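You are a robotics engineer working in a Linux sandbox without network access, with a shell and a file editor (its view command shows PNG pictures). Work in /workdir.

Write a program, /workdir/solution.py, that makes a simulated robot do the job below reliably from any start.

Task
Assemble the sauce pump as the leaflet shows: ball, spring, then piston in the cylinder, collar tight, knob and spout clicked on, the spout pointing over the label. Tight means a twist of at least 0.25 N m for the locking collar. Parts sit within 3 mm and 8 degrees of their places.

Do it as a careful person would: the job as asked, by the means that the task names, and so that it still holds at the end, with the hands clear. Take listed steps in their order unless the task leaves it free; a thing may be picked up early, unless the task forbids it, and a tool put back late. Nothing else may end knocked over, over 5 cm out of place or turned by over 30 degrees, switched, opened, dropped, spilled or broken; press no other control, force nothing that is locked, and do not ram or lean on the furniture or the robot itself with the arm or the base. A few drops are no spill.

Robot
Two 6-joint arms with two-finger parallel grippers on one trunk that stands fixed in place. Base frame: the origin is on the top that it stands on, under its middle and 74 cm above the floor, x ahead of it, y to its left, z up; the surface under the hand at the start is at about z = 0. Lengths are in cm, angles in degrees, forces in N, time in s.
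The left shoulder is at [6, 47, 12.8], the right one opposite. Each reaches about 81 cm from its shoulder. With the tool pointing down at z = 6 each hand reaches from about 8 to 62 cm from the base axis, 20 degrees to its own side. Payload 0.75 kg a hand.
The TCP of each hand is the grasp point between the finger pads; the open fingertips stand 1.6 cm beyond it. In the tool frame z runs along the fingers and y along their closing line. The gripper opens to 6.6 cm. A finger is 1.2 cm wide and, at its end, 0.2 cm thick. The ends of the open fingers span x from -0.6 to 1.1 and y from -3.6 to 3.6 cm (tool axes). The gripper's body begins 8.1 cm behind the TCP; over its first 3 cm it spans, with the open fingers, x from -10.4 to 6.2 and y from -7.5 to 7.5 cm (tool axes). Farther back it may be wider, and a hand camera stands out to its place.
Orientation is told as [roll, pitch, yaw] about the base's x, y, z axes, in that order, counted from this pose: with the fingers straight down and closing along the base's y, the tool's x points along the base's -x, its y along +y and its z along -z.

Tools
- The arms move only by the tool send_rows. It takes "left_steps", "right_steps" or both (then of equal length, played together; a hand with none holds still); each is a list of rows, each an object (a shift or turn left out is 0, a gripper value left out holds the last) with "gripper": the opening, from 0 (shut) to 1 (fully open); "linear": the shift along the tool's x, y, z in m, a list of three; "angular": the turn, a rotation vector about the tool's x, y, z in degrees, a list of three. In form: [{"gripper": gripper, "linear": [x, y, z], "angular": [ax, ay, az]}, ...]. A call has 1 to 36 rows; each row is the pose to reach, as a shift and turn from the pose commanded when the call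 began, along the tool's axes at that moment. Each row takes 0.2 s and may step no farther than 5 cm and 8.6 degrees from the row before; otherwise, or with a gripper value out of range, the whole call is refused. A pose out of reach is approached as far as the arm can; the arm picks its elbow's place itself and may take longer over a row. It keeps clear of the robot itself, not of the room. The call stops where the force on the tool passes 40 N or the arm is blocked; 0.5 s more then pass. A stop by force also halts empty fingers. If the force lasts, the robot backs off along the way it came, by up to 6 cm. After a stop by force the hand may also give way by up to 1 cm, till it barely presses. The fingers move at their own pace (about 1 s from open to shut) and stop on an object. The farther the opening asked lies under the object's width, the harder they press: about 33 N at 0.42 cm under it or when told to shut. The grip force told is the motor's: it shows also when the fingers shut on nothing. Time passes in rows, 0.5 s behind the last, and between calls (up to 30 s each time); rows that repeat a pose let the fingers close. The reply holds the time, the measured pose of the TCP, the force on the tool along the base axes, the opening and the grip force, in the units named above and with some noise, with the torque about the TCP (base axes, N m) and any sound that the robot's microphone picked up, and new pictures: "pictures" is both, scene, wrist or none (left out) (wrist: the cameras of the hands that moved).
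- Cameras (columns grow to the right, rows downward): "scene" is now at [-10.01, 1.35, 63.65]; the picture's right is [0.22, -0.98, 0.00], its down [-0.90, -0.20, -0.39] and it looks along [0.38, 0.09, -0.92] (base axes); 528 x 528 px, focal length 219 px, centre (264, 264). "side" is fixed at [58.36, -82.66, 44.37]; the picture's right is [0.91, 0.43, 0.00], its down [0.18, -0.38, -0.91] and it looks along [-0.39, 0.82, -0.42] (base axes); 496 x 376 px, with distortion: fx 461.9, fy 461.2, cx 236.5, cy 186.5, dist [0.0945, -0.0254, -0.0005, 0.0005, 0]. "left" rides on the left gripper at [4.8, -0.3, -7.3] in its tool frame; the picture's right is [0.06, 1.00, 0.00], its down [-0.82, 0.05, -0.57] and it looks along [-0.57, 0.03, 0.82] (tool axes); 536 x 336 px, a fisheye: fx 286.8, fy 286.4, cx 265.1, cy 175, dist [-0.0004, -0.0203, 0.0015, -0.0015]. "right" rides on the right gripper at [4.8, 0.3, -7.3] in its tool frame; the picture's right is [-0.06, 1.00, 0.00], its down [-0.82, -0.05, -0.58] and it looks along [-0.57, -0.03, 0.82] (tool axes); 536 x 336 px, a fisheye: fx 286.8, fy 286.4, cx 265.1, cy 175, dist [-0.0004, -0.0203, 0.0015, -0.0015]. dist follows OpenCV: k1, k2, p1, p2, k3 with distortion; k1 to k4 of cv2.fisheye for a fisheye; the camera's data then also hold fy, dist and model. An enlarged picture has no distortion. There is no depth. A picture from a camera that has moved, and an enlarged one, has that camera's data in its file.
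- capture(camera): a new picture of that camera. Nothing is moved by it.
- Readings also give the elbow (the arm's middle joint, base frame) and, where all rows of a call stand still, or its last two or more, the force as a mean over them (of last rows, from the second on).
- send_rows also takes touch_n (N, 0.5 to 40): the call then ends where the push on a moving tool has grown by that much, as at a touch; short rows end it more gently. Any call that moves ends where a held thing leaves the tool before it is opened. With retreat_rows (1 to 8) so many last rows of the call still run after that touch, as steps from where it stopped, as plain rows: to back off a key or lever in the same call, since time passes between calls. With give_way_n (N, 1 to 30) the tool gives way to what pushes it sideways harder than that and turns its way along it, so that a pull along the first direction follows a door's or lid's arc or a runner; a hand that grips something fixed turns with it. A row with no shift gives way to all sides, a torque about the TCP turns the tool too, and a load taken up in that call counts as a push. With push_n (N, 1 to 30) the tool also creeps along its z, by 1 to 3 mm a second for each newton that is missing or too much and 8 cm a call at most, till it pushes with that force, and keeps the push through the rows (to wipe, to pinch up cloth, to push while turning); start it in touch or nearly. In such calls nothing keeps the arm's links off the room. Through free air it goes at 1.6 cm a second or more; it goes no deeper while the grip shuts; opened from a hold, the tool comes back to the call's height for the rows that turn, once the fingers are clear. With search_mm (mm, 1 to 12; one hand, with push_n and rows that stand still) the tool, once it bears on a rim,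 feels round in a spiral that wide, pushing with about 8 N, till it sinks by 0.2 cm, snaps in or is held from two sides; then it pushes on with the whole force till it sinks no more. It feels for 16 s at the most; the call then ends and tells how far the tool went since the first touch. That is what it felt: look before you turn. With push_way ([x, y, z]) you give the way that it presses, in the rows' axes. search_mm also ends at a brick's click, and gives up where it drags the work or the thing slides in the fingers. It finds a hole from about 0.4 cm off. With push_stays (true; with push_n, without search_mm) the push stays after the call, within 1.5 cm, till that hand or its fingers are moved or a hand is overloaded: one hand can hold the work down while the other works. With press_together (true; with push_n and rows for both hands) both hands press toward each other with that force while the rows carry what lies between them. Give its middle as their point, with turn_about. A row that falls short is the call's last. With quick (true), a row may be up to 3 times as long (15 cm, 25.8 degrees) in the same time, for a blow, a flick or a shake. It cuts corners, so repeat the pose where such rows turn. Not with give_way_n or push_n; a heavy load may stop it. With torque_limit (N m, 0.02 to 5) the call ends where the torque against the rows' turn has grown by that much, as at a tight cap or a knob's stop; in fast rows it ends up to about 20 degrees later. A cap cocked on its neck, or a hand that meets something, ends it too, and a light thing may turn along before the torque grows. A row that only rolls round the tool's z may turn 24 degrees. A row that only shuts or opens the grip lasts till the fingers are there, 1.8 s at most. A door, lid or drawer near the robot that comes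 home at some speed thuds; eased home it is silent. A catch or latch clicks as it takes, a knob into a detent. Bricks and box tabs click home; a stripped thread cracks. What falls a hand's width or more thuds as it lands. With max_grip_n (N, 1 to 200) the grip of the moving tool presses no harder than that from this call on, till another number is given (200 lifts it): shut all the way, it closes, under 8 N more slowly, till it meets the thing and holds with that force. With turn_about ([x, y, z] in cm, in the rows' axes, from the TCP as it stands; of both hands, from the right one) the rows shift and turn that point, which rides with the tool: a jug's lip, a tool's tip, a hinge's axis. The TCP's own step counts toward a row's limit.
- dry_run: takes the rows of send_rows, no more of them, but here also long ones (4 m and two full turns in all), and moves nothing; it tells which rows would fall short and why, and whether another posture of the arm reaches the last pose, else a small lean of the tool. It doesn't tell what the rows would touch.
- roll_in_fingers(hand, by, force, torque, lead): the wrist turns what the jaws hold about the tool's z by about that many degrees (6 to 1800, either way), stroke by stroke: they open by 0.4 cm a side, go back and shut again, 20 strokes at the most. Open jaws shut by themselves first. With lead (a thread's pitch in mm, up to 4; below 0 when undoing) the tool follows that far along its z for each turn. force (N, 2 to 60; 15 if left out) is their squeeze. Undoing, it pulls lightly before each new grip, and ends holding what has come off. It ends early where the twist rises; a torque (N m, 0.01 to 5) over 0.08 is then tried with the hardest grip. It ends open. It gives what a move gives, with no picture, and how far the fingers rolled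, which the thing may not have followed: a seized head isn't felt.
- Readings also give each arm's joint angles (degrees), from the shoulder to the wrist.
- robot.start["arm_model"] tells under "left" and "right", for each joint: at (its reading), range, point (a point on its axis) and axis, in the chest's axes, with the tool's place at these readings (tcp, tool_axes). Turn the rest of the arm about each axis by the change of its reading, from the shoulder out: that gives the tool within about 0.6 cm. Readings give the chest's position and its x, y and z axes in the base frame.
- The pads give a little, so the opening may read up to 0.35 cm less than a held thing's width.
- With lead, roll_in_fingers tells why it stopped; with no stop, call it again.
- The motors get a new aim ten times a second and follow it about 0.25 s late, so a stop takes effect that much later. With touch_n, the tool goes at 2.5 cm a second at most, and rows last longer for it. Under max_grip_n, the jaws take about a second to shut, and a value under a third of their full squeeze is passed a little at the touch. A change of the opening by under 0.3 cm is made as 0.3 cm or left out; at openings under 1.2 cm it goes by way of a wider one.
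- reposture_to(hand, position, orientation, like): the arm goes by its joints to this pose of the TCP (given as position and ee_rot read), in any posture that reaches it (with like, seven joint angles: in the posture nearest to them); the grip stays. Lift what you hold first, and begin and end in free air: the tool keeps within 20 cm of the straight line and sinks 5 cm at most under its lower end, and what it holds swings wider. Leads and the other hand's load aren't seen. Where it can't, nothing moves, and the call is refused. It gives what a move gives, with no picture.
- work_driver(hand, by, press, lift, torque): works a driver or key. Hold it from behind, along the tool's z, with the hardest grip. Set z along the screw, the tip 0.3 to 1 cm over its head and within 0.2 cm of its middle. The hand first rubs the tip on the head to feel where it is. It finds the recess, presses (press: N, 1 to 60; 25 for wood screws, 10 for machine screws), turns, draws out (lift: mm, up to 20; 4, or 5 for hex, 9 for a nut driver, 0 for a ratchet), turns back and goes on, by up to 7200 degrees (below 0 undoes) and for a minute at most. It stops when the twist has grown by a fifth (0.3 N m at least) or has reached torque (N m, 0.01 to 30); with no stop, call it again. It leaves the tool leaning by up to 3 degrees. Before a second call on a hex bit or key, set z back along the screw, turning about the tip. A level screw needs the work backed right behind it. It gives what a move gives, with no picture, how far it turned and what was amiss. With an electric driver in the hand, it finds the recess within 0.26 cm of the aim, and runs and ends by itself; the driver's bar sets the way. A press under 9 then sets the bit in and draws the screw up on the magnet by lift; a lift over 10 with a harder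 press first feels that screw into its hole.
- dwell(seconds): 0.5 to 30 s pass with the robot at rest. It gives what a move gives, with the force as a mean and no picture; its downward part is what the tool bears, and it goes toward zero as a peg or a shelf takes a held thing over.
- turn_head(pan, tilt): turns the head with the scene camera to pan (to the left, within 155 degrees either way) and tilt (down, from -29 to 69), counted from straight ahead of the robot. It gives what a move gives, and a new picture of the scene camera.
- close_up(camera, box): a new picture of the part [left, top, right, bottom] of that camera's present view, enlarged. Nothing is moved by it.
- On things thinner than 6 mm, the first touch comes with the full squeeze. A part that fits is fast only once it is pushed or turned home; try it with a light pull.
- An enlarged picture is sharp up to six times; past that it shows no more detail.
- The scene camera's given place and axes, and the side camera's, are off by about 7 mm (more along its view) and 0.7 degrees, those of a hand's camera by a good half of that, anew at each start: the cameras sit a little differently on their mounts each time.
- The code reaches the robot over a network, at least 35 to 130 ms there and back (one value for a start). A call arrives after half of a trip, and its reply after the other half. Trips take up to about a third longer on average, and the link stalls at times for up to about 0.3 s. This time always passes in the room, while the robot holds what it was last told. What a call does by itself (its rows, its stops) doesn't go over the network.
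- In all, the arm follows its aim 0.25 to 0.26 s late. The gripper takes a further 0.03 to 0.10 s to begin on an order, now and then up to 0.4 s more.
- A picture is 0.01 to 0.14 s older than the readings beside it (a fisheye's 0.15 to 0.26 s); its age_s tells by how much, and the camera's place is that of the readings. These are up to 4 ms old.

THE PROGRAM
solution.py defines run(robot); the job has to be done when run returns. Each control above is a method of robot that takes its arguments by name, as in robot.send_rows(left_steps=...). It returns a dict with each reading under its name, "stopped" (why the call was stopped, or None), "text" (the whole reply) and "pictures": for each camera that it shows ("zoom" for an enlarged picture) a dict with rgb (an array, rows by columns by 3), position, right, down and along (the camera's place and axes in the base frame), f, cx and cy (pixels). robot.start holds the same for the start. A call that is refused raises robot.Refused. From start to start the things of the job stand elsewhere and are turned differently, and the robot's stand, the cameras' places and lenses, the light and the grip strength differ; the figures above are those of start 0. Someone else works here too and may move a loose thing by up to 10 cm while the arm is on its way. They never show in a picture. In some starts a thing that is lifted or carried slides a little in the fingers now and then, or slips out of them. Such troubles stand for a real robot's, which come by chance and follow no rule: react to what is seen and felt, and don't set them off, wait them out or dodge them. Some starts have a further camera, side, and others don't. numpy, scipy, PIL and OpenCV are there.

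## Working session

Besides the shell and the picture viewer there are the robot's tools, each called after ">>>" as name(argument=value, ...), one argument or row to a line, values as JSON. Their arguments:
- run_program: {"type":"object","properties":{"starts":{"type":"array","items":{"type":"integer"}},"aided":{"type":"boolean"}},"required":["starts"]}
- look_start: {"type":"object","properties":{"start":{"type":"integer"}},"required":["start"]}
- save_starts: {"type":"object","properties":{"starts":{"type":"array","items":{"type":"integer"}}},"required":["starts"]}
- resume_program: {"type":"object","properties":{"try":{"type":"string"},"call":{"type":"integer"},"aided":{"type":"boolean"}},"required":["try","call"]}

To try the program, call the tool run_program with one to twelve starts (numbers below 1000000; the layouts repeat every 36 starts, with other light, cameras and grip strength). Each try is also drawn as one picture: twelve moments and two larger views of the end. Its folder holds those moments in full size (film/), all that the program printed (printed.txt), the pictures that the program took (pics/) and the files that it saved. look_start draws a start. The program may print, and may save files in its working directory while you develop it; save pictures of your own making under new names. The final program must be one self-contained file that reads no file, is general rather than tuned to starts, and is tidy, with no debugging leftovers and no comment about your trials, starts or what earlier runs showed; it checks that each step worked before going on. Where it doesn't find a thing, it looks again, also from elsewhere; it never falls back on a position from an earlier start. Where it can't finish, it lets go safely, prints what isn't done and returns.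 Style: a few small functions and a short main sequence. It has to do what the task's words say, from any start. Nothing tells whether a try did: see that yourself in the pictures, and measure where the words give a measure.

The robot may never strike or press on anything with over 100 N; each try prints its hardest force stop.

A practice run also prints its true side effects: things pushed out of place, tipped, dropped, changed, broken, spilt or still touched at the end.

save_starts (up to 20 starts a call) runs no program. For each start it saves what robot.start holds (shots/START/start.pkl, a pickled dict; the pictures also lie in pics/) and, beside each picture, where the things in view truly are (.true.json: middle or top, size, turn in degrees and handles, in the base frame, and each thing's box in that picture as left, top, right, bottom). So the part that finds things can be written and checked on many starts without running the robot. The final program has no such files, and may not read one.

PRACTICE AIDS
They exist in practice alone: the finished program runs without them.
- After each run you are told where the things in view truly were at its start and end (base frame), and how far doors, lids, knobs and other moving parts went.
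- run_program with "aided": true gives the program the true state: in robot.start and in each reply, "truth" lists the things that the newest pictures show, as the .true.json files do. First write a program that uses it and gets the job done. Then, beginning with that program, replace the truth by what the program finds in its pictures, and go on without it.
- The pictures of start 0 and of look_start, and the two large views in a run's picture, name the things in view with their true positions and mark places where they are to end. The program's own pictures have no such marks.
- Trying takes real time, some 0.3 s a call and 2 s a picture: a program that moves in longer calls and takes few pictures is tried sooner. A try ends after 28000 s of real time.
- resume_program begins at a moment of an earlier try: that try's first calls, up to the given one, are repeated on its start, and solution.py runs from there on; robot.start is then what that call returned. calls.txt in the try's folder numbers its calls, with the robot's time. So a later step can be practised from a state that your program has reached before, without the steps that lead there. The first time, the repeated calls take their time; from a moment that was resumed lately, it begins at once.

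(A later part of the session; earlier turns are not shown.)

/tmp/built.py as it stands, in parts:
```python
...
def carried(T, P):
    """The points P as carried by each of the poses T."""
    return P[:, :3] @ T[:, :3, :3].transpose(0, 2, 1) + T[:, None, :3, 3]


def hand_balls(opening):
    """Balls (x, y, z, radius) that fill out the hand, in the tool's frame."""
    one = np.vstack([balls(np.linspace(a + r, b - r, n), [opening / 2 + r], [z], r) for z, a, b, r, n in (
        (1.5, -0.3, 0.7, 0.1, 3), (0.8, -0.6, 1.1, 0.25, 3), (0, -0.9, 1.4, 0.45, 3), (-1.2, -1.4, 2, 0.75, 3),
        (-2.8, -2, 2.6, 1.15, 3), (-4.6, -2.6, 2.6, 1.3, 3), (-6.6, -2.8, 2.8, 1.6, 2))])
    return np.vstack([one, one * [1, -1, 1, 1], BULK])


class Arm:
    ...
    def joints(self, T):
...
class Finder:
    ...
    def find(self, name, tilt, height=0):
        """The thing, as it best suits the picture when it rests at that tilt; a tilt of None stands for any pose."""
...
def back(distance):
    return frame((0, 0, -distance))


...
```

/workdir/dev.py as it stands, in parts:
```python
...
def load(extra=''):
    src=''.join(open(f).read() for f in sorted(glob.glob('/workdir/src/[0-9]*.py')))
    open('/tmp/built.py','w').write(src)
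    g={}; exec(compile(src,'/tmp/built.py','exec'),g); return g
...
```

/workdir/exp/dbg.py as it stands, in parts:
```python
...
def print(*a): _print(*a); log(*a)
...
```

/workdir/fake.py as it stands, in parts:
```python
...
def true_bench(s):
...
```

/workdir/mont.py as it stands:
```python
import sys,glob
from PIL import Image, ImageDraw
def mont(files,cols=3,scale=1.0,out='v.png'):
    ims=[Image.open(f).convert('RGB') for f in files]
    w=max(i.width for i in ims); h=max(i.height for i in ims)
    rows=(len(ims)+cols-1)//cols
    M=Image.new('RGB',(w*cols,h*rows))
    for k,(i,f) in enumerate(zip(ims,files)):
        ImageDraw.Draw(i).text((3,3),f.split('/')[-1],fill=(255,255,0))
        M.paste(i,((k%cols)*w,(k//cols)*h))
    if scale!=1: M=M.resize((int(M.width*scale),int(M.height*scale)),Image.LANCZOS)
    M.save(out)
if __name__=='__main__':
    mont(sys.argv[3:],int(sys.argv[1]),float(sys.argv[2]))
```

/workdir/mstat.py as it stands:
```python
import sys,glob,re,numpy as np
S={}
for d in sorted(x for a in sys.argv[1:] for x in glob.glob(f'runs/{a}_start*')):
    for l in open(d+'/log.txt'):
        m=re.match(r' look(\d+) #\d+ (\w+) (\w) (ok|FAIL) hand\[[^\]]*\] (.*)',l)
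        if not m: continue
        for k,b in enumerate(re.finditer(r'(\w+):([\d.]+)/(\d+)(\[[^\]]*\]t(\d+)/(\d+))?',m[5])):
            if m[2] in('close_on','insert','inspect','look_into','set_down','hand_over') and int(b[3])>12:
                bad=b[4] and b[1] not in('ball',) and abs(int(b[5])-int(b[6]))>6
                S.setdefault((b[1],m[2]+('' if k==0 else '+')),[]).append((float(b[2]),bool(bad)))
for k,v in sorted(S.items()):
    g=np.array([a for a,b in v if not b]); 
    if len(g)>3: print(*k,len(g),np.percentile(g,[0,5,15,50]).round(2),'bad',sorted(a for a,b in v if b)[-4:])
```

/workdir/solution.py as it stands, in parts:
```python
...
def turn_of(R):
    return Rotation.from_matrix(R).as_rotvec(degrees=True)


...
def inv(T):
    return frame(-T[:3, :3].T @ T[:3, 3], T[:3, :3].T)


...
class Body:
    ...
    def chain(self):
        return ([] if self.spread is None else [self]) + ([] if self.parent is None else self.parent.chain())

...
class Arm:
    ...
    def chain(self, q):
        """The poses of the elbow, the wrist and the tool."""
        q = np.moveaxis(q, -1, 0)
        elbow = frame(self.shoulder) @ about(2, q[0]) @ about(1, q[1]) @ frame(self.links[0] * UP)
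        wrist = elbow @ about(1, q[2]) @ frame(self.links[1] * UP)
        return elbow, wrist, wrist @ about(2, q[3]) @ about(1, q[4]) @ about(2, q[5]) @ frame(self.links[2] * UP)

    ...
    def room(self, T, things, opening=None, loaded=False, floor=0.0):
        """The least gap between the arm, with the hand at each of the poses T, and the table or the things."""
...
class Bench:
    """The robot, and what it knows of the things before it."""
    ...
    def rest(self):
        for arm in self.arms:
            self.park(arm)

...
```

```bash
cd /workdir && cat > exp/dry.py <<'EOF'
def run(robot):
    import pickle
    bench=Bench(robot); bench.rest(); rng=np.random.default_rng(1); out=[]
    arm=bench.arms[0]
    for n in range(900):
        while True:
            q=rng.uniform(*arm.limits.T); 
            if n%3 and q[2]<120: continue
            T=arm.chain(q)[2]
            if 1<T[2,3]<35 and T[2,2]<0.1 and T[0,3]>-3 and arm.room(T[None],bench.fixtures,3)[0]>0.5: break
        path=[arm.q+(q-arm.q)*k/8 for k in range(1,9)]
        rows=[inv(arm.read)@arm.chain(p)[2] for p in path]
        try:
            r=robot.dry_run(left_steps=[{"linear":(T[:3,3]/100).tolist(),"angular":turn_of(T[:3,:3]).tolist()} for T in rows])
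            out.append((q,r['text']))
        except robot.Refused as e: out.append((q,'REF '+str(e)))
    pickle.dump(out,open('dry.pkl','wb'))
EOF
cat src/[0-9]*.py exp/dry.py > solution.py
```

```text
(no output)
```

>>> run_program(
  starts=[10],
  aided=true,
)

```text
start 10: the program ran to its end; ended at 117 s after 906 calls; force stops 0; side effects: none; picture: runs/042_start10/film.png
truly, at the start (base frame, cm): sauce pump stand middle [17.2, -20.2, 4.3], turned -132.0 degrees; sauce jar middle [12.3, 15.8, 4.3], turned -21.0 degrees; pump lid middle [28.5, 36.2, 1.6], turned -81.0 degrees; pump cylinder middle [37.6, -34.7, 5.4], turned 41.0 degrees; valve ball middle [28.5, -18.0, 2.8], turned -90.0 degrees; pump spring middle [21.9, -7.4, 2.4], turned -56.0 degrees; pump piston middle [34.7, -12.5, 3.9], turned -106.0 degrees; locking collar middle [28.3, 24.7, 1.4], turned -63.0 degrees; plunger knob middle [52.6, 31.3, 1.4], turned 77.0 degrees; pump spout middle [35.5, -7.1, 0.9], turned -100.0 degrees; leaflet middle [58.3, -18.5, 13.3], turned -94.0 degrees
truly, at the end (base frame, cm): sauce pump stand middle [17.2, -20.2, 4.3], turned -132.0 degrees; sauce jar middle [12.3, 15.8, 4.3], turned -21.0 degrees; pump lid middle [28.5, 36.2, 1.6], turned -81.0 degrees; pump cylinder middle [37.6, -34.7, 5.4], turned 41.0 degrees; valve ball middle [28.5, -18.0, 2.8], turned -90.0 degrees; pump spring middle [21.9, -7.4, 2.4], turned -56.0 degrees; pump piston middle [34.7, -12.5, 3.9], turned -106.0 degrees; locking collar middle [28.3, 24.7, 1.4], turned -63.0 degrees; plunger knob middle [52.6, 31.3, 1.4], turned 77.0 degrees; pump spout middle [35.5, -7.1, 0.9], turned -100.0 degrees; tined rotor middle [31.0, 95.5, 6.1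], turned -90.0 degrees
```

```bash
cd /workdir && cat > dry.py <<'EOF'
import pickle,re,collections,numpy as np
np.set_printoptions(precision=1,suppress=True,linewidth=200)
D=pickle.load(open('runs/042_start10/dry.pkl','rb'))
c=collections.Counter(re.sub(r'-?[0-9.]+','N',t)[:200] for q,t in D)
for k,v in c.most_common(14): print(v,k)
from fake import *
b=true_bench(10); a=b.arms[0]
bad=[(q,t) for q,t in D if 'short' in t and 'row 8' in t or 'to 8' in t or '-8' in t[:60]]
print(len(bad))
for q,t in sorted(bad,key=lambda x:x[0][2])[:60]:
    e,w,T=a.chain(q); print(q.round(),(T[:3,3]-a.shoulder).round(),t[t.find('('):][:95])
EOF
python3 dry.py
```

```text
638 every row is in reach
55 left hand would fall short: row N, N (row N: joint N at its end (N is at the shoulder); short by N cm and N degrees; another posture of the arm reaches the last pose)
44 left hand would fall short: row N, N, N (row N: joint N at its end (N is at the shoulder); short by N cm and N degrees; another posture of the arm reaches the last pose)
35 left hand would fall short: row N (row N: the arm would meet the robot's body; short by N cm and N degrees; no clear posture reaches the last pose from here; it does with the tool turned by [N, N, N] 
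33 left hand would fall short: row N (row N: the arm would meet the robot's body; short by N cm and N degrees; another posture of the arm reaches the last pose)
31 left hand would fall short: row N (row N: joint N at its end (N is at the shoulder); short by N cm and N degrees; another posture of the arm reaches the last pose)
13 left hand would fall short: row N, N, N, N (row N: joint N at its end (N is at the shoulder); short by N cm and N degrees; another posture of the arm reaches the last pose)
10 left hand would fall short: row N (row N: the arm is stretched; short by N cm and N degrees; another posture of the arm reaches the last pose)
5 left hand would fall short: row N (row N: the arm would meet the robot's body; short by N cm and N degrees; no clear posture reaches the last pose from here)
5 left hand would fall short: row N, N (row N: the arm would meet the robot's body; short by N cm and N degrees; another posture of the arm reaches the last pose)
5 left hand would fall short: row N (row N: the arm can't take that pose from this posture; short by N cm and N degrees; another posture of the arm reaches the last pose)
5 left hand would fall short: row N, N (row N: the arm would meet the robot's body; short by N cm and N degrees; no clear posture reaches the last pose from here)
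4 left hand would fall short: row N, N (row N: the arm would meet the robot's body; short by N cm and N degrees; no clear posture reaches the last pose from here; it does with the tool turned by [N, N, 
3 left hand would fall short: row N, N, N (row N: joint N at its end (N is at the shoulder); short by N cm and N degrees; no clear posture reaches the last pose from here; it does with the tool turned b
102
[66. 68. 15. -6. 30.  2.] [32. 70.  8.] (row 8: the arm would meet the robot's body; short by 2.2 cm and 3.0 degrees; no clear posture 
[  67.   39.   39.   16.  102. -103.] [14. 47. 11.] (row 8: the arm would meet the robot's body; short by 2.5 cm and 6.0 degrees; no clear posture 
[  66.   60.   45.  -73.   80. -128.] [41. 45.  0.] (row 8: the arm would meet the robot's body; short by 1.2 cm and 3.0 degrees; no clear posture 
[-15.   7.  68.  -4.  89. 100.] [ 37. -12.  19.] (row 8: joint 6 at its end (1 is at the shoulder); short by 1.1 cm and 82.0 degrees; another po
[ 37.  19.  71.   8.  36. 155.] [44. 35. 17.] (row 8: the arm is stretched; short by 2.5 cm and 218.0 degrees; another posture of the arm rea
[ 69.  16.  74.  52. 109.  73.] [-2. 35. 18.] (row 8: the arm would meet the robot's body; short by 3.4 cm and 11.0 degrees; no clear posture
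[ 56.  47.  79. 104.  51.  85.] [21. 57. -1.] (row 8: the arm is stretched; short by 3.9 cm and 241.0 degrees; another posture of the arm rea
[  67.   40.   81. -115.   58.   93.] [36. 48.  9.] (row 8: the arm would meet the robot's body; short by 4.8 cm and 10.0 degrees; no clear posture
[  68.   12.   96.   60.   72. -112.] [-1. 41. 10.] (row 8: the arm would meet the robot's body; short by 3.3 cm and 7.0 degrees; no clear posture 
[-21.  21.  99.  85. 109.  95.] [35.  7. 15.] (row 8: joint 5 at its end (1 is at the shoulder); short by 4.3 cm and 289.0 degrees; another p
[ 67.  -8. 104. -70.  35.  48.] [26. 34. 22.] (row 8: the arm would meet the robot's body; short by 2.9 cm and 6.0 degrees; no clear posture 
[ 41.   1. 110. -69.  92. 166.] [31.  2. 14.] (row 8: joint 6 at its end (1 is at the shoulder); short by 0.2 cm and 24.0 degrees; another po
[ 30.  41. 114.   3. 114. 113.] [11.  7. -4.] (row 8: the arm would meet the robot's body; short by 0.3 cm and 4.0 degrees; no clear posture 
[-30. -27. 116.  61.  72.  80.] [28.  3. 19.] (row 8: joint 6 at its end (1 is at the shoulder); short by 0.6 cm and 55.0 degrees; another po
[-24.  -8. 117.  67. 106.  93.] [22.  9. 15.] (row 8: joint 6 at its end (1 is at the shoulder); short by 0.5 cm and 76.0 degrees; another po
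[-22.  32. 118.  44.  94.  66.] [22.  6. -6.] (row 8: joint 6 at its end (1 is at the shoulder); short by 0.7 cm and 111.0 degrees; another p
[ 24.  -3. 121. -65. 102. 144.] [23. -9. 11.] (row 8: joint 6 at its end (1 is at the shoulder); short by 0.5 cm and 53.0 degrees; another po
[-41.  12. 121. -85.  72. 119.] [ 12. -35.   4.] (row 8: joint 6 at its end (1 is at the shoulder); short by 1.8 cm and 119.0 degrees; another p
[  41.  -58.  121.  -27.   66. -134.] [17.  4. 19.] (row 8: the arm would meet the robot's body; short by 0.3 cm and 3.0 degrees; another posture o
[ 68. -41. 122.  35. 100.  65.] [-7. 12. 11.] (row 8: the arm would meet the robot's body; short by 3.5 cm and 10.0 degrees; no clear posture
[  53.  -57.  122.   15.   98. -121.] [ 0.  9. 11.] (row 8: the arm would meet the robot's body; short by 0.8 cm and 4.0 degrees; no clear posture 
[  63.  -55.  123.  -22.  111. -122.] [ 7. -1. 10.] (row 8: the arm would meet the robot's body; short by 1.8 cm and 10.0 degrees; no clear posture
[ 57.   3. 123. 100.  19.  89.] [17. 38.  2.] (row 8: the arm would meet the robot's body; short by 1.5 cm and 161.0 degrees; another posture
[ 10. -25. 124.  14.  92. 122.] [12.  7.  4.] (row 8: joint 6 at its end (1 is at the shoulder); short by 0.4 cm and 63.0 degrees; another po
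[ 16. -34. 124.   6.  59. 136.] [22.  8.  8.] (row 8: joint 6 at its end (1 is at the shoulder); short by 0.2 cm and 30.0 degrees; another po
[-24. -16. 124.   6.  33.  89.] [ 30. -12.   4.] (row 8: joint 6 at its end (1 is at the shoulder); short by 0.9 cm and 60.0 degrees; another po
[ 39.  26. 125. 123.  72.  67.] [21. 38.  1.] (row 8: the arm would meet the robot's body; short by 1.8 cm and 144.0 degrees; another posture
[-43. -13. 126. -77.  52. 123.] [ 12. -32.  10.] (row 8: joint 6 at its end (1 is at the shoulder); short by 1.5 cm and 103.0 degrees; another p
[ 67. -47. 126. -16.  28. -70.] [12. 23. 21.] (row 8: the arm would meet the robot's body; short by 3.2 cm and 12.0 degrees; no clear posture
[ 35. -46. 126.  24.  78. 147.] [ 8. 15.  9.] (row 8: the arm would meet the robot's body; short by 0.9 cm and 167.0 degrees; another posture
[ 68.  23. 127.  91.  54. -28.] [-3. 36. -8.] (row 8: the arm would meet the robot's body; short by 2.1 cm and 7.0 degrees; no clear posture 
[-63. -34. 127.  31. 118.  64.] [9. 2. 9.] (row 8: joint 6 at its end (1 is at the shoulder); short by 0.3 cm and 105.0 degrees; another p
[ 65.   7. 128.  90.  87.  41.] [-7. 32.  8.] (row 8: the arm would meet the robot's body; short by 0.3 cm and 2.0 degrees; no clear posture 
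[ 40.   4. 128. -10.  96.  46.] [10.  4. -3.] (row 8: the arm would meet the robot's body; short by 2.1 cm and 10.0 degrees; no clear posture
[ 67. -24. 128.  49.  89. -87.] [-8. 19.  8.] (row 8: the arm would meet the robot's body; short by 1.9 cm and 5.0 degrees; no clear posture 
[ 67.   7. 128.  49.  55.  75.] [-1. 28. -7.] (row 8: the arm would meet the robot's body; short by 1.8 cm and 9.0 degrees; no clear posture 
[-32. -26. 128. -58. 119.  72.] [ -4. -15.  14.] (row 8: the arm would meet the robot's body; short by 3.1 cm and 244.0 degrees; another posture
[ 53. -64. 129.  19.  48. -89.] [ 7. 17. 19.] (row 8: the arm would meet the robot's body; short by 1.8 cm and 9.0 degrees; another posture o
[ 69. -35. 129. -57.  57. 102.] [21. 16. 13.] (row 8: the arm would meet the robot's body; short by 1.9 cm and 15.0 degrees; no clear posture
[ -1. -63. 130.  22.  72.  36.] [13.  7. 12.] (row 8: the arm can't take that pose from this posture; short by 0.2 cm and 3.0 degrees; anothe
[  6.  -0. 130.  23.  48. 108.] [24.  8. -8.] (row 8: joint 6 at its end (1 is at the shoulder); short by 0.6 cm and 61.0 degrees; another po
[ 55.  -9. 130.  55.  65. 144.] [ 1. 27.  1.] (row 8: the arm would meet the robot's body; short by 2.0 cm and 250.0 degrees; another posture
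[ 11. -26. 131. -22.  95. 135.] [11. -5.  2.] (row 8: joint 6 at its end (1 is at the shoulder); short by 0.6 cm and 64.0 degrees; another po
[  59.   34.  131.  -70.   98. -169.] [25.  6. -3.] (row 8: joint 6 at its end (1 is at the shoulder); short by 0.2 cm and 24.0 degrees; another po
[ 66.  24. 131.  75.  80. -90.] [-8. 28. -5.] (row 8: the arm would meet the robot's body; short by 0.7 cm and 1.0 degrees; no clear posture 
[ 60. -12. 131.  61.  67. 162.] [-3. 28.  4.] (row 8: the arm would meet the robot's body; short by 2.4 cm and 267.0 degrees; another posture
[-61.  18. 131.  77.  59. -16.] [ 28. -16.  -8.] (row 8: joint 6 at its end (1 is at the shoulder); short by 1.8 cm and 90.0 degrees; another po
[-39.   7. 131.  55.  55.  42.] [27. -5. -7.] (row 8: joint 6 at its end (1 is at the shoulder); short by 1.2 cm and 89.0 degrees; another po
[-74.  -8. 131. -67.  46.  80.] [ -4. -32.   2.] (row 8: the arm would meet the robot's body; short by 6.0 cm and 306.0 degrees; another posture
[  7. -31. 131.  66. 116. 122.] [ 2. 17. 15.] (row 8: the arm would meet the robot's body; short by 1.2 cm and 212.0 degrees; another posture
[-68.  19. 131. -37. 107.  55.] [ -7. -12.   0.] (row 8: the arm would meet the robot's body; short by 3.4 cm and 227.0 degrees; another posture
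[-56. -10. 132. -12.  84.  61.] [  3. -12.  -3.] (row 8: joint 6 at its end (1 is at the shoulder); short by 1.9 cm and 147.0 degrees; another p
[ 70. -22. 132. -30.  61. 132.] [15. 16.  0.] (row 8: the arm would meet the robot's body; short by 2.0 cm and 16.0 degrees; no clear posture
[ 39. -42. 133.  15.  29. 160.] [19. 19. 13.] (row 8: the arm would meet the robot's body; short by 0.2 cm and 106.0 degrees; another posture
[ 52.  -3. 133.  54. 122. 158.] [-6. 14. 10.] (row 8: the arm would meet the robot's body; short by 2.3 cm and 297.0 degrees; another posture
[-74. -47. 133.  19.  64. -49.] [ 10. -15.   7.] (row 8: the arm would meet the robot's body; short by 0.5 cm and 2.0 degrees; no clear posture 
[ 54.  11. 133.  32.  93. -13.] [-3. 14. -3.] (row 8: the arm would meet the robot's body; short by 2.5 cm and 7.0 degrees; no clear posture 
[ 64. -28. 133.  85.  73. -46.] [-9. 26. 16.] (row 8: the arm would meet the robot's body; short by 0.4 cm and 1.0 degrees; no clear posture 
[  34.  -66.  133.   -5.   59. -160.] [14.  8. 12.] (row 8: the arm can't take that pose from this posture; short by 0.5 cm and 8.0 degrees; anothe
[  41.   16.  133.  -79.   70. -160.] [30.  2. -4.] (row 8: joint 6 at its end (1 is at the shoulder); short by 0.3 cm and 34.0 degrees; another po
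```

```bash
cd /workdir && cat > dry.py <<'EOF'
import pickle,re,collections,numpy as np
np.set_printoptions(precision=1,suppress=True,linewidth=200)
D=pickle.load(open('runs/042_start10/dry.pkl','rb'))
from fake import *
b=true_bench(10); a=b.arms[0]
def seg(P,A,B):
    t=np.clip((P-A)@(B-A)/np.sum((B-A)**2),0,1); return np.linalg.norm(P-A-t[:,None]*(B-A),axis=1)
R=[]
for q,t in D:
    if 'every row' in t: y=0
    elif 'body' in t and float(re.search(r'and ([\d.]+) degrees',t)[1])<20: y=float(re.search(r'short by ([\d.]+) cm',t)[1])+0.01
    else: continue
    e,w,T=a.chain(q); F=hand_balls(6.6); P=carried(T[None],F)[0]
    up=(seg(P,a.shoulder,e[:3,3])-F[:,3]).min(); base=(seg(P,a.shoulder*[1,1,0],a.shoulder)-F[:,3]).min()
    R.append((y,up,base,*q,np.linalg.norm(w[:3,3]-a.shoulder)))
R=np.array(R); print(len(R),(R[:,0]>0).sum())
print('waist ok max',np.sort(R[R[:,0]==0,3])[-8:],'min',np.sort(R[R[:,0]==0,3])[:8])
S=R[R[:,3]<60]
print('bad:'); print(S[S[:,0]>0][np.argsort(S[S[:,0]>0][:,1])])
print('good, nearest:'); G=S[S[:,0]==0]; print(G[np.argsort(G[:,1])][:25])
for q in ([14,16,155,-109,56,167],):
    q=np.array(q,float); 
    for d in (0,4,6):
        qq=a.joints(a.chain(q)[2]@back(d)); e,w,T=a.chain(qq); F=hand_balls(5.8); P=carried(T[None],F)[0]; print(d,qq,(seg(P,a.shoulder,e[:3,3])-F[:,3]).min(),(seg(P,a.shoulder*[1,1,0],a.shoulder)-F[:,3]).min())
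EOF
python3 dry.py
```

```text
693 55
waist ok max [62.85 63.06 63.64 63.74 63.85 64.24 64.37 64.97] min [-74.31 -74.14 -73.78 -73.25 -72.73 -72.49 -72.42 -72.34]
bad:
[[   1.51    0.25    3.39   -2.5   -19.36  133.26   -4.03  119.9   -68.3    24.04]
 [   1.01    0.3     3.95  -72.92  -48.69  134.72   11.84  121.29    3.95   23.33]
 [   0.31    2.57    4.69  -27.33  -12.11  131.75  -10.02  120.7   -87.8    24.77]
 [   2.61    2.78    4.33   11.63  -28.71  143.86   34.36  118.28   -6.74   18.81]
 [   1.41    4.24    4.81  -23.6   -41.49  135.78   25.85  116.31  -30.66   22.81]
 [   0.71    5.85    5.97  -68.76  -65.31  142.78   28.65   78.48 -119.46   19.34]
 [   0.51    6.48    6.52   53.21  -67.76  131.5   -21.89  100.57  139.7    24.89]
 [   0.31    7.43    8.71  -73.47  -57.49  154.82   76.78  113.21  -73.44   13.22]
 [   3.41    8.33    7.75  -50.87   11.97  139.14  -28.61   72.84  -50.53   21.16]
 [   2.11    8.75    8.73   40.18    3.55  127.93   -9.56   96.04   45.99   26.6 ]
 [   0.91    8.96    8.95   49.93   29.94  154.41   81.22   82.97 -153.81   13.43]
 [   0.31    9.11    8.86    3.02   15.02  132.99   18.23   84.52  103.45   24.17]
 [   1.01    9.26    9.3   -28.37  -11.34  137.37  -16.22   70.36   74.42   22.03]
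 [   0.31    9.63   11.42   30.13   40.56  113.67    3.17  113.99  113.44   33.15]
 [   2.51    9.77    9.25   53.62   11.13  132.95   32.02   92.62  -13.32   24.19]
 [   0.81   10.09   10.09   52.78  -57.3   122.45   15.46   97.53 -121.3    29.17]
 [   1.31   10.96   10.24  -15.04    2.36  147.34  -91.49   31.61  -96.08   17.04]
 [   0.71   11.21    9.76   34.53   15.33  146.26   64.82   70.45  -20.7    17.59]
 [   0.51   13.63   13.63  -73.69  -47.48  132.75   18.54   63.62  -48.79   24.29]
 [   1.01   14.86   16.2    54.94  -65.31  141.06  -92.08   84.35   48.55   20.2 ]
 [   0.31   14.93   15.76   41.38  -57.97  121.35  -27.27   66.39 -133.56   29.68]
 [   2.41   14.98   14.98  -52.18  -66.46  134.51   -3.83   48.29   26.22   23.43]
 [   1.11   15.34   16.72   50.36  -68.46  139.85   76.4    49.98   28.12   20.8 ]
 [   1.81   16.49   16.53   53.41  -63.76  128.81   19.42   48.42  -88.73   26.18]]
good, nearest:
[[   0.      3.95    6.25    9.87  -56.64  147.37  -58.64  114.18 -165.43   17.03]
 [   0.      4.79    6.97   10.79  -66.39  138.75  -37.88  111.26 -119.91   21.35]
 [   0.      5.06    5.54  -40.34  -55.95  127.69  -14.75  120.73   49.67   26.72]
 [   0.      5.08    5.19   49.21  -31.51  129.14    2.01  109.36    4.19   26.03]
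 [   0.      5.47    5.98   42.4   -17.45  127.96  -19.76  115.85   13.7    26.59]
 [   0.      5.77    5.77   32.88  -59.6   148.33  -51.84   83.81  -34.6    16.54]
 [   0.      5.88   11.05  -27.57  -42.31  147.9   -83.54  108.68 -161.07   16.76]
 [   0.      5.88    7.3     4.7   -28.89  137.54  -29.55   81.79 -157.44   21.95]
 [   0.      5.97    5.97   19.67  -58.64  128.26   12.61  106.04   -8.99   26.44]
 [   0.      6.03    7.57  -21.65  -17.    122.27    4.99  111.48  -91.37   29.26]
 [   0.      6.08    7.06    9.45   -7.02  132.25   28.35  109.05   37.4    24.53]
 [   0.      6.27    6.28  -29.75  -43.05  142.87   12.54   65.18   60.88   19.3 ]
 [   0.      6.31    7.53  -21.82    6.48  134.71  -33.83  110.73 -153.11   23.34]
 [   0.      6.43    8.82  -16.83  -17.7   154.28  -82.45   82.45 -157.82   13.5 ]
 [   0.      6.44    6.5    48.85  -38.57  136.59  -32.9   109.97   33.63   22.41]
 [   0.      6.56    6.72  -22.48  -48.06  138.48   32.84   95.6  -119.84   21.49]
 [   0.      6.62    6.62   15.4   -61.51  138.49   31.45   96.83  -17.88   21.48]
 [   0.      6.62    7.96  -58.51  -52.96  121.5    -5.44  116.9    -9.79   29.61]
 [   0.      6.8     9.74  -18.22  -20.83  128.11   31.51  118.9    42.19   26.51]
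 [   0.      6.95    8.11   47.22   20.67  135.55   51.97  111.21   94.26   22.93]
 [   0.      7.07    7.07  -34.53  -58.17  146.55   48.43   73.4     4.78   17.45]
 [   0.      7.16    7.16   48.68  -42.75  137.1   -23.15   84.56  -10.49   22.16]
 [   0.      7.17    7.63   12.52  -58.09  149.71  -69.24  108.28   13.14   15.84]
 [   0.      7.19    7.19    3.08  -68.8   150.85  -76.1    49.71  -84.88   15.26]
 [   0.      7.2     7.2    13.25  -65.32  132.15   -9.31   88.37  -26.22   24.58]]
0 [  14.   16.  155. -109.   56.  167.] 8.673089684971021 9.118359266730474
4 [ 28.99   5.84 156.69 -88.63  58.11 156.48] 7.871161876515638 8.253312939008431
6 [ 37.15   1.05 156.62 -78.32  61.42 151.27] 7.909260345397648 8.294055236812518
```

```bash
cd /workdir && cat >> dry.py <<'EOF'
print('----')
X=[]
for y,_,_,*q,_ in R:
    q=np.array(q)
    if q[0]>60: continue
    e,w,T=a.chain(q); F=hand_balls(6.6); P=carried(T[None],F)[0]; 
    ax=a.shoulder*[1,1,0]; L=(P-ax); 
    d=np.hypot(L[:,0],L[:,1])-F[:,3]; k=np.argmin(np.where(P[:,2]-F[:,3]<15,d,99))
    X.append((y,d[k] if P[k,2]-F[k,3]<15 else 99,*L[k],*F[k,:3],q[0],q[1],*(e[:3,3])))
X=np.array(X); X=X[np.argsort(X[:,1])]
print(X[X[:,1]<12.5]); print(X[(X[:,1]>=12.5)&(X[:,0]>0)]); G=X[X[:,0]==0]; print(G[np.argsort(G[:,9])][:12,8:])
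EOF
python3 dry.py | sed -n '/----/,$p'
```

```text
----
[[ 1.51  3.04  1.81 ... -4.12 47.43 41.66]
 [ 2.61  3.35  0.29 ... -8.38 44.03 39.63]
 [ 0.31  4.36  0.93 ...  0.31 49.94 42.7 ]
 ...
 [ 0.   12.37  6.48 ...  3.22 49.84 43.12]
 [ 0.   12.46  9.1  ...  4.73 46.24 43.35]
 [ 0.   12.46 11.98 ... -4.66 65.17 34.96]]
[[  1.01  99.    20.93  -7.04  32.85  -0.2    3.4    1.5   54.94 -65.31  -9.95  24.24  25.58]
 [  1.11  99.    -2.66  21.19  37.71  -0.2    3.4    1.5   50.36 -68.46 -12.14  25.08  24.03]
 [  0.81  99.    -0.26   6.32  20.83  -0.2    3.4    1.5   52.78 -57.3   -9.56  26.5   29.33]
 [  1.81  99.     5.42  17.96  28.34  -0.2    3.4    1.5   53.41 -63.76 -10.34  24.96  26.32]
 [  1.01  99.     6.05   4.56  16.87  -0.2    3.4    1.5  -72.92 -48.69  -0.74  68.95  32.99]
 [  0.51  99.    12.94 -13.13  18.11  -0.2    3.4    1.5  -73.69 -47.48  -0.32  68.63  33.47]
 [  0.31  99.    15.3   12.61  23.8   -0.2    3.4    1.5  -73.47 -57.49  -1.33  71.72  29.24]
 [  0.51  99.    11.58  -2.11  19.82  -0.2    3.4    1.5   53.21 -67.76 -10.95  24.32  24.38]
 [  2.41  99.    13.72 -14.48  28.06  -0.2    3.4    1.5  -52.18 -66.46 -11.18  69.14  25.02]
 [  0.31  99.    18.27   0.84  29.69  -0.2    3.4    1.5   41.38 -57.97 -13.45  29.85  29.02]]
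[[ -6.46 -69.78 -22.51  50.22  23.37]
 [ 26.89 -69.19 -19.49  34.06  23.67]
 [ 21.74 -68.88 -20.49  36.42  23.82]
 [  3.08 -68.8  -22.46  45.46  23.86]
 [ 20.05 -68.37 -20.7   37.24  24.08]
 [-25.19 -68.2  -19.69  59.08  24.16]
 [-13.63 -67.45 -21.44  53.65  24.53]
 [ -4.32 -67.11 -22.09  49.11  24.7 ]
 [-29.22 -66.62 -18.49  60.69  24.94]
 [ 10.79 -66.39 -21.52  41.74  25.05]
 [ 33.84 -66.05 -17.21  31.42  25.22]
 [ 23.8  -65.84 -19.52  35.73  25.32]]
```

```bash
cd /workdir && sed -i 's/^print(X\[X\[:,1\]<12.5\]).*/for x in X[X[:,1]<10.8]: print(x[:10])/' dry.py && python3 dry.py | sed -n '/----/,$p' | head -70
```

```text
----
[  1.51   3.04   1.81  -2.57  14.32  -0.2   -3.4    1.5   -2.5  -19.36]
[  2.61   3.35   0.29   4.64  16.26  -1.3   -4.6   -4.6   11.63 -28.71]
[  0.31   4.36   0.93  -4.36  14.53  -0.2   -3.4    1.5  -27.33 -12.11]
[  1.41   5.63   2.12   5.32  14.93   0.6   -3.4    1.5  -23.6  -41.49]
[  0.     6.07   7.36  -2.16  15.89   1.2   -4.9   -6.6  -29.75 -43.05]
[  0.71   6.53   6.98  -3.2   15.58   1.45   4.45  -2.8  -68.76 -65.31]
[  0.     6.69   7.05   3.43  15.54   1.45   4.45  -2.8   48.68 -42.75]
[  0.     6.73   6.58   8.48  18.77   0.     0.   -20.    52.15 -14.7 ]
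[  0.     7.36   7.24  -2.93  15.37   0.95   3.75   0.    48.85 -38.57]
[  0.     7.5    4.06  -7.63  13.52  -0.85  -4.45  -2.8  -21.82   6.48]
[  3.41   7.75   0.51  -8.89   6.3   -0.85   4.45  -2.8  -50.87  11.97]
[  0.     7.76   9.63  -3.23  16.28  -8.2    1.2  -10.4  -22.28 -45.76]
[  0.     7.88  11.37   3.45  17.62   0.     0.   -12.    30.58 -42.12]
[  0.     7.96   2.51   8.03  15.19   0.95  -3.75   0.    15.4  -61.51]
[  0.     8.    11.83  -2.    18.49   0.     0.   -12.   -17.56 -45.77]
[  0.     8.04   5.88   8.62  14.04  -8.2   -1.2  -10.4   47.22  20.67]
[  0.     8.1    1.12  -9.74  13.51   1.5   -6.    -9.6  -39.66 -26.11]
[  0.     8.14  10.28   6.46  14.15   0.     0.   -20.    32.04   7.96]
[  0.     8.23   7.89   9.34  18.02   0.     0.   -20.    49.73  -8.01]
[  0.     8.26   5.43   6.82  15.12   0.95   3.75   0.   -22.48 -48.06]
[  0.     8.36   9.79  -2.32  15.43   1.5   -6.    -9.6   34.65 -48.19]
[  0.     8.47  10.98   5.91  18.34   0.     0.   -16.    16.13 -19.34]
[  0.     8.52   5.48   9.45  16.61  -8.2    1.2  -10.4   33.   -17.03]
[  0.     8.55   7.75   5.15  14.9    1.25  -4.05  -1.2   24.97 -52.77]
[  0.     8.59   5.11  -7.04   8.73   0.6    3.4    1.5  -54.59  30.51]
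[  0.     8.64  12.32  -2.83  17.49   0.     0.   -16.     2.16 -16.26]
[  0.     8.67   9.71   2.28  16.14   0.    -4.6   -4.6   10.98 -31.25]
[  0.     8.67   7.11  10.49  16.4    0.     0.   -20.    55.94  -0.82]
[ 2.11  8.73  8.95  0.74 12.18  0.85 -3.55  0.8  40.18  3.55]
[  0.     8.78  11.14  -0.92  12.22  -8.2   -1.2  -13.5   32.9   -4.72]
[ 0.31  8.86  7.93  6.11 10.53 -0.85 -4.45 -2.8   3.02 15.02]
[  0.     8.86   9.72  -2.4   15.7    1.45   4.45  -2.8  -46.88 -20.54]
[  0.     8.89   8.47  -5.67  15.84  -1.3    4.6   -4.6   32.88 -59.6 ]
[  0.91   8.95   4.96  11.96   8.94   0.     0.   -16.    49.93  29.94]
[  0.     9.01  10.13   8.16  18.73   0.     0.   -16.    55.07 -16.53]
[  0.     9.02   8.45   7.68  13.99  -8.2   -1.2  -13.5   58.65 -26.07]
[  0.     9.02   2.73  -9.8   15.58   1.45  -4.45  -2.8  -41.87 -56.74]
[ 0.    9.11 10.78 -0.76 15.68 -1.5   6.   -9.6  40.6   0.4 ]
[  0.     9.19  13.08   1.63  18.14   0.     0.   -16.    -8.18 -12.42]
[  0.     9.2    8.06  -8.35  16.89  -8.2   -1.2  -10.4  -40.94 -29.33]
[  1.01   9.23   6.83  -8.4   14.22   1.2   -4.9   -6.6  -28.37 -11.34]
[ 0.    9.23  2.94 10.53 12.5  -1.5  -6.   -9.6  25.64  2.77]
[ 2.51  9.25  1.23 10.33  9.48  1.45 -4.45 -2.8  53.62 11.13]
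[  0.     9.26  10.67   2.51  15.2    1.5    6.    -9.6   32.88 -49.99]
[  0.     9.29   7.83  -5.18  14.89   0.6    3.4    1.5  -15.34 -33.3 ]
[  0.     9.42   8.07 -10.72  15.07   0.     0.   -20.   -53.09   5.73]
[  0.     9.48  10.62  -1.87  16.15  -1.3    4.6   -4.6  -27.38 -15.04]
[  0.     9.64  12.66  -5.08  18.85   0.     0.   -12.     5.71 -32.73]
[  0.     9.75   8.54 -10.78  18.67   0.     0.   -12.   -16.83 -17.7 ]
[ 0.71  9.76  4.62 10.49  6.85  1.5  -6.   -9.6  34.53 15.33]
[  0.     9.8   -0.65 -12.18  13.08  -8.2   -1.2  -13.5  -55.62 -22.61]
[  0.     9.82  11.08   8.26  18.76   0.     0.   -20.    36.77  -6.79]
[  0.     9.89   9.69  -2.42  14.93   0.6   -3.4    1.5  -21.65 -17.  ]
[  0.     9.91  10.6   -6.26  17.28  -8.2   -1.2  -10.4   10.72 -47.63]
[  0.    10.18   2.13 -11.28  16.19  -1.3    4.6   -4.6  -66.24  15.07]
[  0.    10.19  11.25  -3.86  15.99   1.5    6.    -9.6  -40.32 -17.15]
[  0.    10.2   11.55   8.26  17.16   0.     0.   -20.    35.62  -0.69]
[  1.31  10.24  10.91  -6.38   8.4   -8.2   -1.2  -13.5  -15.04   2.36]
[  0.    10.24   2.45  11.69  15.92   1.5   -6.    -9.6   51.89 -51.35]
[ 0.   10.3   9.39  4.49 11.85 -0.2   3.4   1.5  56.26 28.48]
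[  0.    10.34  11.89  -1.17  15.97  -1.2   -4.9   -6.6    4.7  -28.89]
[ 0.   10.39  8.38  6.3  13.8  -0.2   3.4   1.5  46.   36.6 ]
[  0.    10.49  14.38   1.75  12.44   0.     0.   -20.     6.88  17.47]
[  0.    10.6    4.97  13.73  18.86   0.     0.   -16.    58.41 -15.43]
[  0.    10.63  12.96  -6.78  16.82   0.     0.   -20.   -27.69   1.25]
[  0.    10.64   5.53  11.03  15.28   1.5   -6.    -9.6   17.05 -40.24]
[ 0.   10.69  1.4  11.75 16.05  0.3  -4.45 -2.8  59.67  1.99]
```

```bash
cd /workdir && python3 mstat.py 041 2>&1 | grep -v "^hand"; grep -h "insert . FAIL" runs/041*/log.txt | cut -c1-330; ls runs/041_start7/head*.jpg | tr '\n' ' '
```

```text
ball close_on 22 [0.59 0.64 0.66 0.73] bad []
ball insert 11 [0.24 0.29 0.56 0.8 ] bad []
ball insert+ 11 [0.3  0.32 0.52 0.76] bad []
collar close_on 44 [0.54 0.6  0.6  0.67] bad []
collar insert 11 [0.67 0.68 0.69 0.72] bad []
collar insert+ 11 [0.58 0.62 0.66 0.72] bad []
collar inspect 22 [0.58 0.62 0.62 0.67] bad []
cylinder close_on 22 [0.7  0.71 0.76 0.8 ] bad []
cylinder insert 50 [0.37 0.43 0.48 0.67] bad []
cylinder insert+ 66 [0.59 0.62 0.64 0.68] bad []
cylinder inspect 11 [0.66 0.66 0.68 0.74] bad []
cylinder inspect+ 11 [0.67 0.68 0.7  0.72] bad []
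cylinder look_into 30 [0.65 0.66 0.67 0.7 ] bad []
jar close_on 25 [0.09 0.38 0.42 0.51] bad []
jar insert 23 [0.36 0.43 0.46 0.56] bad []
jar insert+ 124 [0.39 0.47 0.55 0.69] bad []
jar inspect 12 [0.44 0.47 0.5  0.52] bad []
jar inspect+ 9 [0.44 0.46 0.5  0.64] bad []
knob close_on 22 [0.8  0.81 0.82 0.88] bad []
knob insert 11 [0.75 0.78 0.82 0.84] bad []
knob insert+ 11 [0.74 0.78 0.81 0.84] bad []
knob inspect 11 [0.78 0.78 0.8  0.85] bad []
lid close_on 35 [0.09 0.69 0.72 0.76] bad []
lid close_on+ 22 [0.8  0.83 0.83 0.86] bad []
lid insert 24 [0.55 0.69 0.72 0.76] bad []
lid insert+ 140 [0.5  0.6  0.69 0.76] bad []
lid inspect 11 [0.72 0.72 0.73 0.78] bad []
lid inspect+ 57 [0.63 0.69 0.72 0.79] bad []
piston close_on 22 [0.72 0.74 0.76 0.82] bad []
piston insert 33 [0.49 0.49 0.54 0.67] bad []
piston insert+ 33 [0.43 0.46 0.55 0.64] bad []
piston inspect 11 [0.69 0.72 0.76 0.77] bad []
piston inspect+ 9 [0.52 0.55 0.59 0.61] bad []
rack close_on+ 17 [0.63 0.68 0.75 0.87] bad []
spout close_on 30 [0.38 0.41 0.46 0.54] bad []
spout hand_over 9 [0.58 0.58 0.6  0.67] bad []
spout set_down 4 [0.46 0.46 0.47 0.52] bad []
spring close_on 24 [0.39 0.52 0.56 0.63] bad []
spring insert 10 [0.44 0.44 0.44 0.46] bad [0.48]
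spring insert+ 15 [0.32 0.35 0.36 0.42] bad [0.36, 0.48]
stand close_on 6 [0.58 0.58 0.58 0.64] bad []
stand close_on+ 5 [0.76 0.8  0.88 0.97] bad []
stand insert 12 [0.58 0.61 0.64 0.68] bad []
stand insert+ 176 [0.41 0.44 0.54 0.61] bad []
stand inspect+ 27 [0.53 0.56 0.59 0.67] bad []
 look31 #300 insert r FAIL hand[ 0.04  0.13 -0.04  0.    0.   -0.  ] cylinder:0.38/353[-0.2   0.08  0.04]t0/0 lid:0.53/312[-0.22  0.07  0.04]t0/0 jar:0.63/13[-0.19  0.03  0.01]t0/0 stand:0.44/257[-0.15  0.1  -0.06]t0/0 spring:0.38/207[-0.15  0.4  -0.  ]t1/0
 look32 #326 insert r FAIL hand[ 0.07  0.13 -0.01 -0.    0.   -0.  ] cylinder:0.37/353[-0.2   0.08  0.04]t0/0 lid:0.58/318[-0.22  0.07  0.04]t0/0 jar:0.62/13[-0.19  0.03  0.01]t0/0 stand:0.44/257[-0.15  0.1  -0.06]t0/0 spring:0.37/225[-0.2   0.34 -0.05]t0/1
 look33 #352 insert r FAIL hand[ 0.07  0.12  0.01 -0.   -0.   -0.  ] cylinder:0.45/340[-0.2   0.08  0.04]t0/0 lid:0.60/332[-0.22  0.07  0.04]t0/0 jar:0.65/14[-0.19  0.03  0.01]t0/0 stand:0.42/257[-0.15  0.1  -0.06]t0/0 spring:0.36/214[-0.19  0.34 -0.06]t0/1
 look25 #233 insert r FAIL hand[-0.08  0.06 -0.   -0.    0.    0.  ] ball:0.24/116[ 0.01  0.31 -1.01]t25/25 cylinder:0.65/273[ 0.48 -0.06  0.06]t0/0 lid:0.78/183[0.48 0.03 0.07]t1/0 jar:0.77/9[ 0.59 -0.1   0.05]t1/0 stand:0.62/249[ 0.53 -0.09 -0.02]t1/0
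 look29 #261 insert r FAIL hand[-0.12  0.07 -0.08 -0.    0.01 -0.  ] cylinder:0.69/369[0.77 0.07 0.06]t1/0 lid:0.75/278[0.65 0.05 0.06]t1/0 jar:0.74/9[ 0.71 -0.09  0.04]t0/0 stand:0.65/269[ 0.64 -0.08 -0.02]t0/0 spring:0.32/187[ 0.26  0.22 -0.02]t0/0
 look30 #285 insert r FAIL hand[-0.15  0.09 -0.02 -0.    0.01  0.  ] cylinder:0.43/342[0.77 0.07 0.06]t1/0 lid:0.50/250[0.65 0.05 0.06]t1/0 stand:0.59/267[ 0.64 -0.08 -0.02]t0/0 spring:0.46/197[ 0.29  0.25 -0.11]t0/0
 look30 #271 insert r FAIL hand[-0.01  0.02 -0.02  0.    0.    0.  ] cylinder:0.43/313[0.21 0.25 0.05]t1/0 lid:0.56/308[0.04 0.21 0.05]t1/0 jar:0.15/4[0.22 0.02 0.02]t1/0 stand:0.58/221[ 0.12  0.03 -0.04]t1/0 spring:0.43/209[-0.02  0.21 -0.08]t0/0
runs/041_start7/head009.jpg runs/041_start7/head010.jpg runs/041_start7/head014.jpg runs/041_start7/head015.jpg runs/041_start7/head019.jpg runs/041_start7/head020.jpg runs/041_start7/head024.jpg runs/041_start7/head025.jpg runs/041_start7/head029.jpg runs/041_start7/head030.jpg runs/041_start7/head031.jpg runs/041_start7/head032.jpg runs/041_start7/head036.jpg runs/041_start7/head037.jpg runs/041_start7/head041.jpg runs/041_start7/head042.jpg runs/041_start7/head049.jpg runs/041_start7/head050.jpg 
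```

```bash
cd /workdir && python3 mont.py 3 0.8 runs/041_start6/look031.jpg runs/041_start6/head031.jpg runs/041_start7/look029.jpg runs/041_start7/head029.jpg runs/041_start7/look025.jpg runs/041_start7/head025.jpg
```

```text
(no output)
```

View /workdir/v.png

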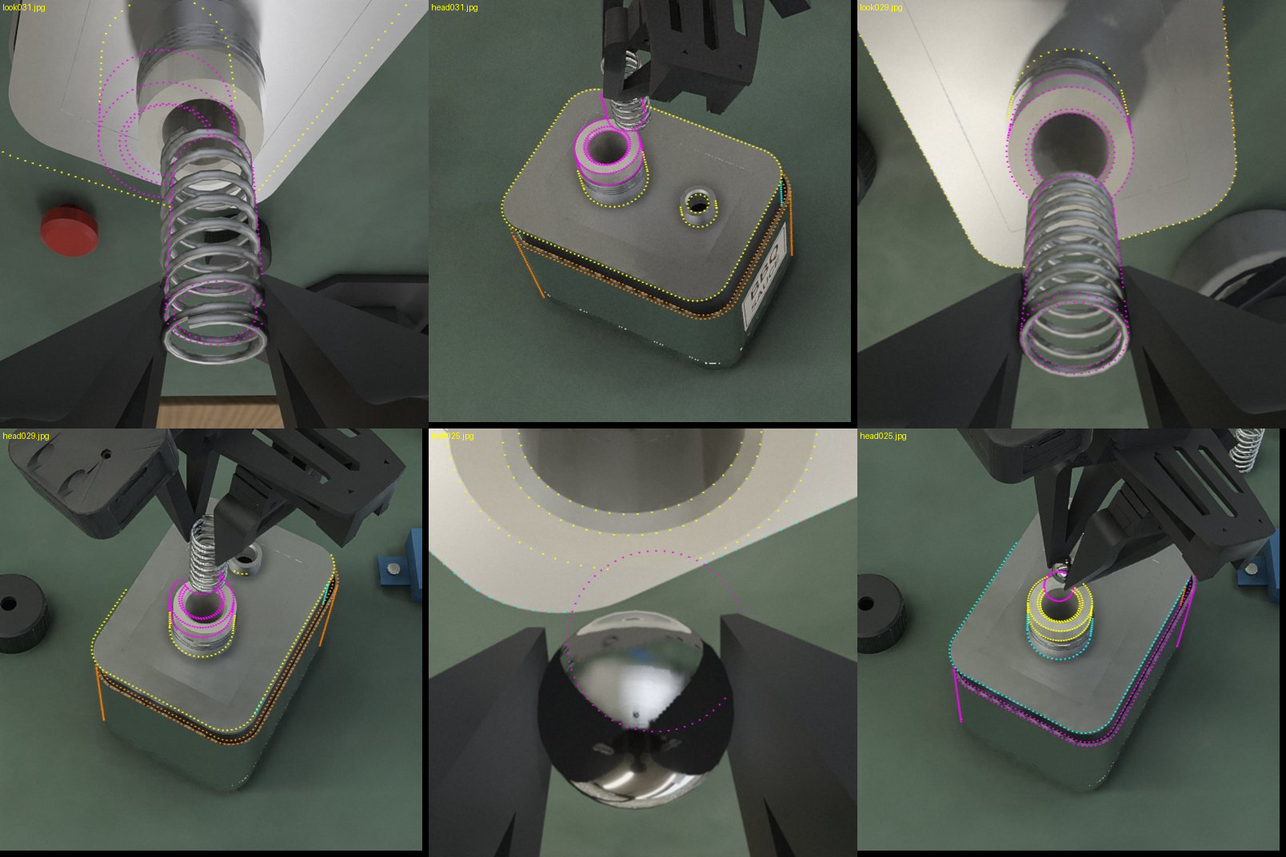

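```bash
cd /workdir && cat relook.py; cat ck.py | head -40
```

```text
from dev import *
import dev
def loadlook(path,G=None):
    G=G or vars(dev)
    d=pickle.load(open(path,'rb')); pre=d['pre']; pic=dict(d['pic']); pic['rgb']=cv2.imdecode(pic['rgb'],1)
    B=G['Body']; hands={n:B('hand',G['fingers'](w),T.copy(),step=0.15) for n,(T,w,_) in pre['hands'].items()}
    things={n:B(n,G['MODELS'][n],T.copy(),sp,step=st) for n,(T,sp,par,st) in pre['things'].items()}
    lu={**things,**hands,None:None}
    for n,(T,sp,par,st) in pre['things'].items(): things[n].parent=lu[par]
    hand=hands[d['arm']]; hand.spread=d['doubt']
    view=G['View'](pic,hand,d['local']); groups=[[things[n] for n in g] for g in d['groups']]
    bodies=[b for g in groups for b in g]; P=np.vstack([b.corners() for b in bodies])
    others=[hand]+[t for t in things.values() if t.gap(P).min()<10]
    return view,groups,bodies,others,d
def redo(path,G=None,jit=None):
    G=G or vars(dev)
    view,groups,bodies,others,d=loadlook(path,G)
    if jit is not None: view.mount.T=nudged(view.mount.T,np.linalg.cholesky(view.mount.spread)@jit)
    for g in groups: G['slide'](view,g,others)
    G['fit']([view],bodies,others)
    return view,bodies,others,d
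def reheld(view,bodies,G=None):
    G=G or vars(dev)
    class A: pass
    for b in bodies:
        if b.parent is view.mount: a=A(); a.load=b; a.hand=view.mount; G['held'](a)
# offline bench from a run's checkpoint
from dev import *
class R: Refused=RuntimeError
def bench_at(run,tag,call=None):
    d=pickle.load(open(f'runs/{run}/ck_{tag}.pkl','rb')); r=R(); r.start=d['start']; b=Bench(r)
    for n,(T,sp,par,step) in d['things'].items(): b.things[n]=Body(n,MODELS[n],T,sp,step=step)
    lu={**b.things,**{a.name:a.hand for a in b.arms},None:None}
    for n,(T,sp,par,step) in d['things'].items(): b[n].parent=lu[par]
    J=pickle.load(open(f'runs/{run}/joints.pkl','rb'))
    for a,s in zip(b.arms,d['arms']):
        a.__dict__.update(s); a.load=lu[s['load']]; a.q=None
        j=[x for x in J if x['arm']==a.name and x['n']<=call][-1]; a.place(a.chain(j['q'])[2])
    b.head=Body('head',[],d['head']); return b
```

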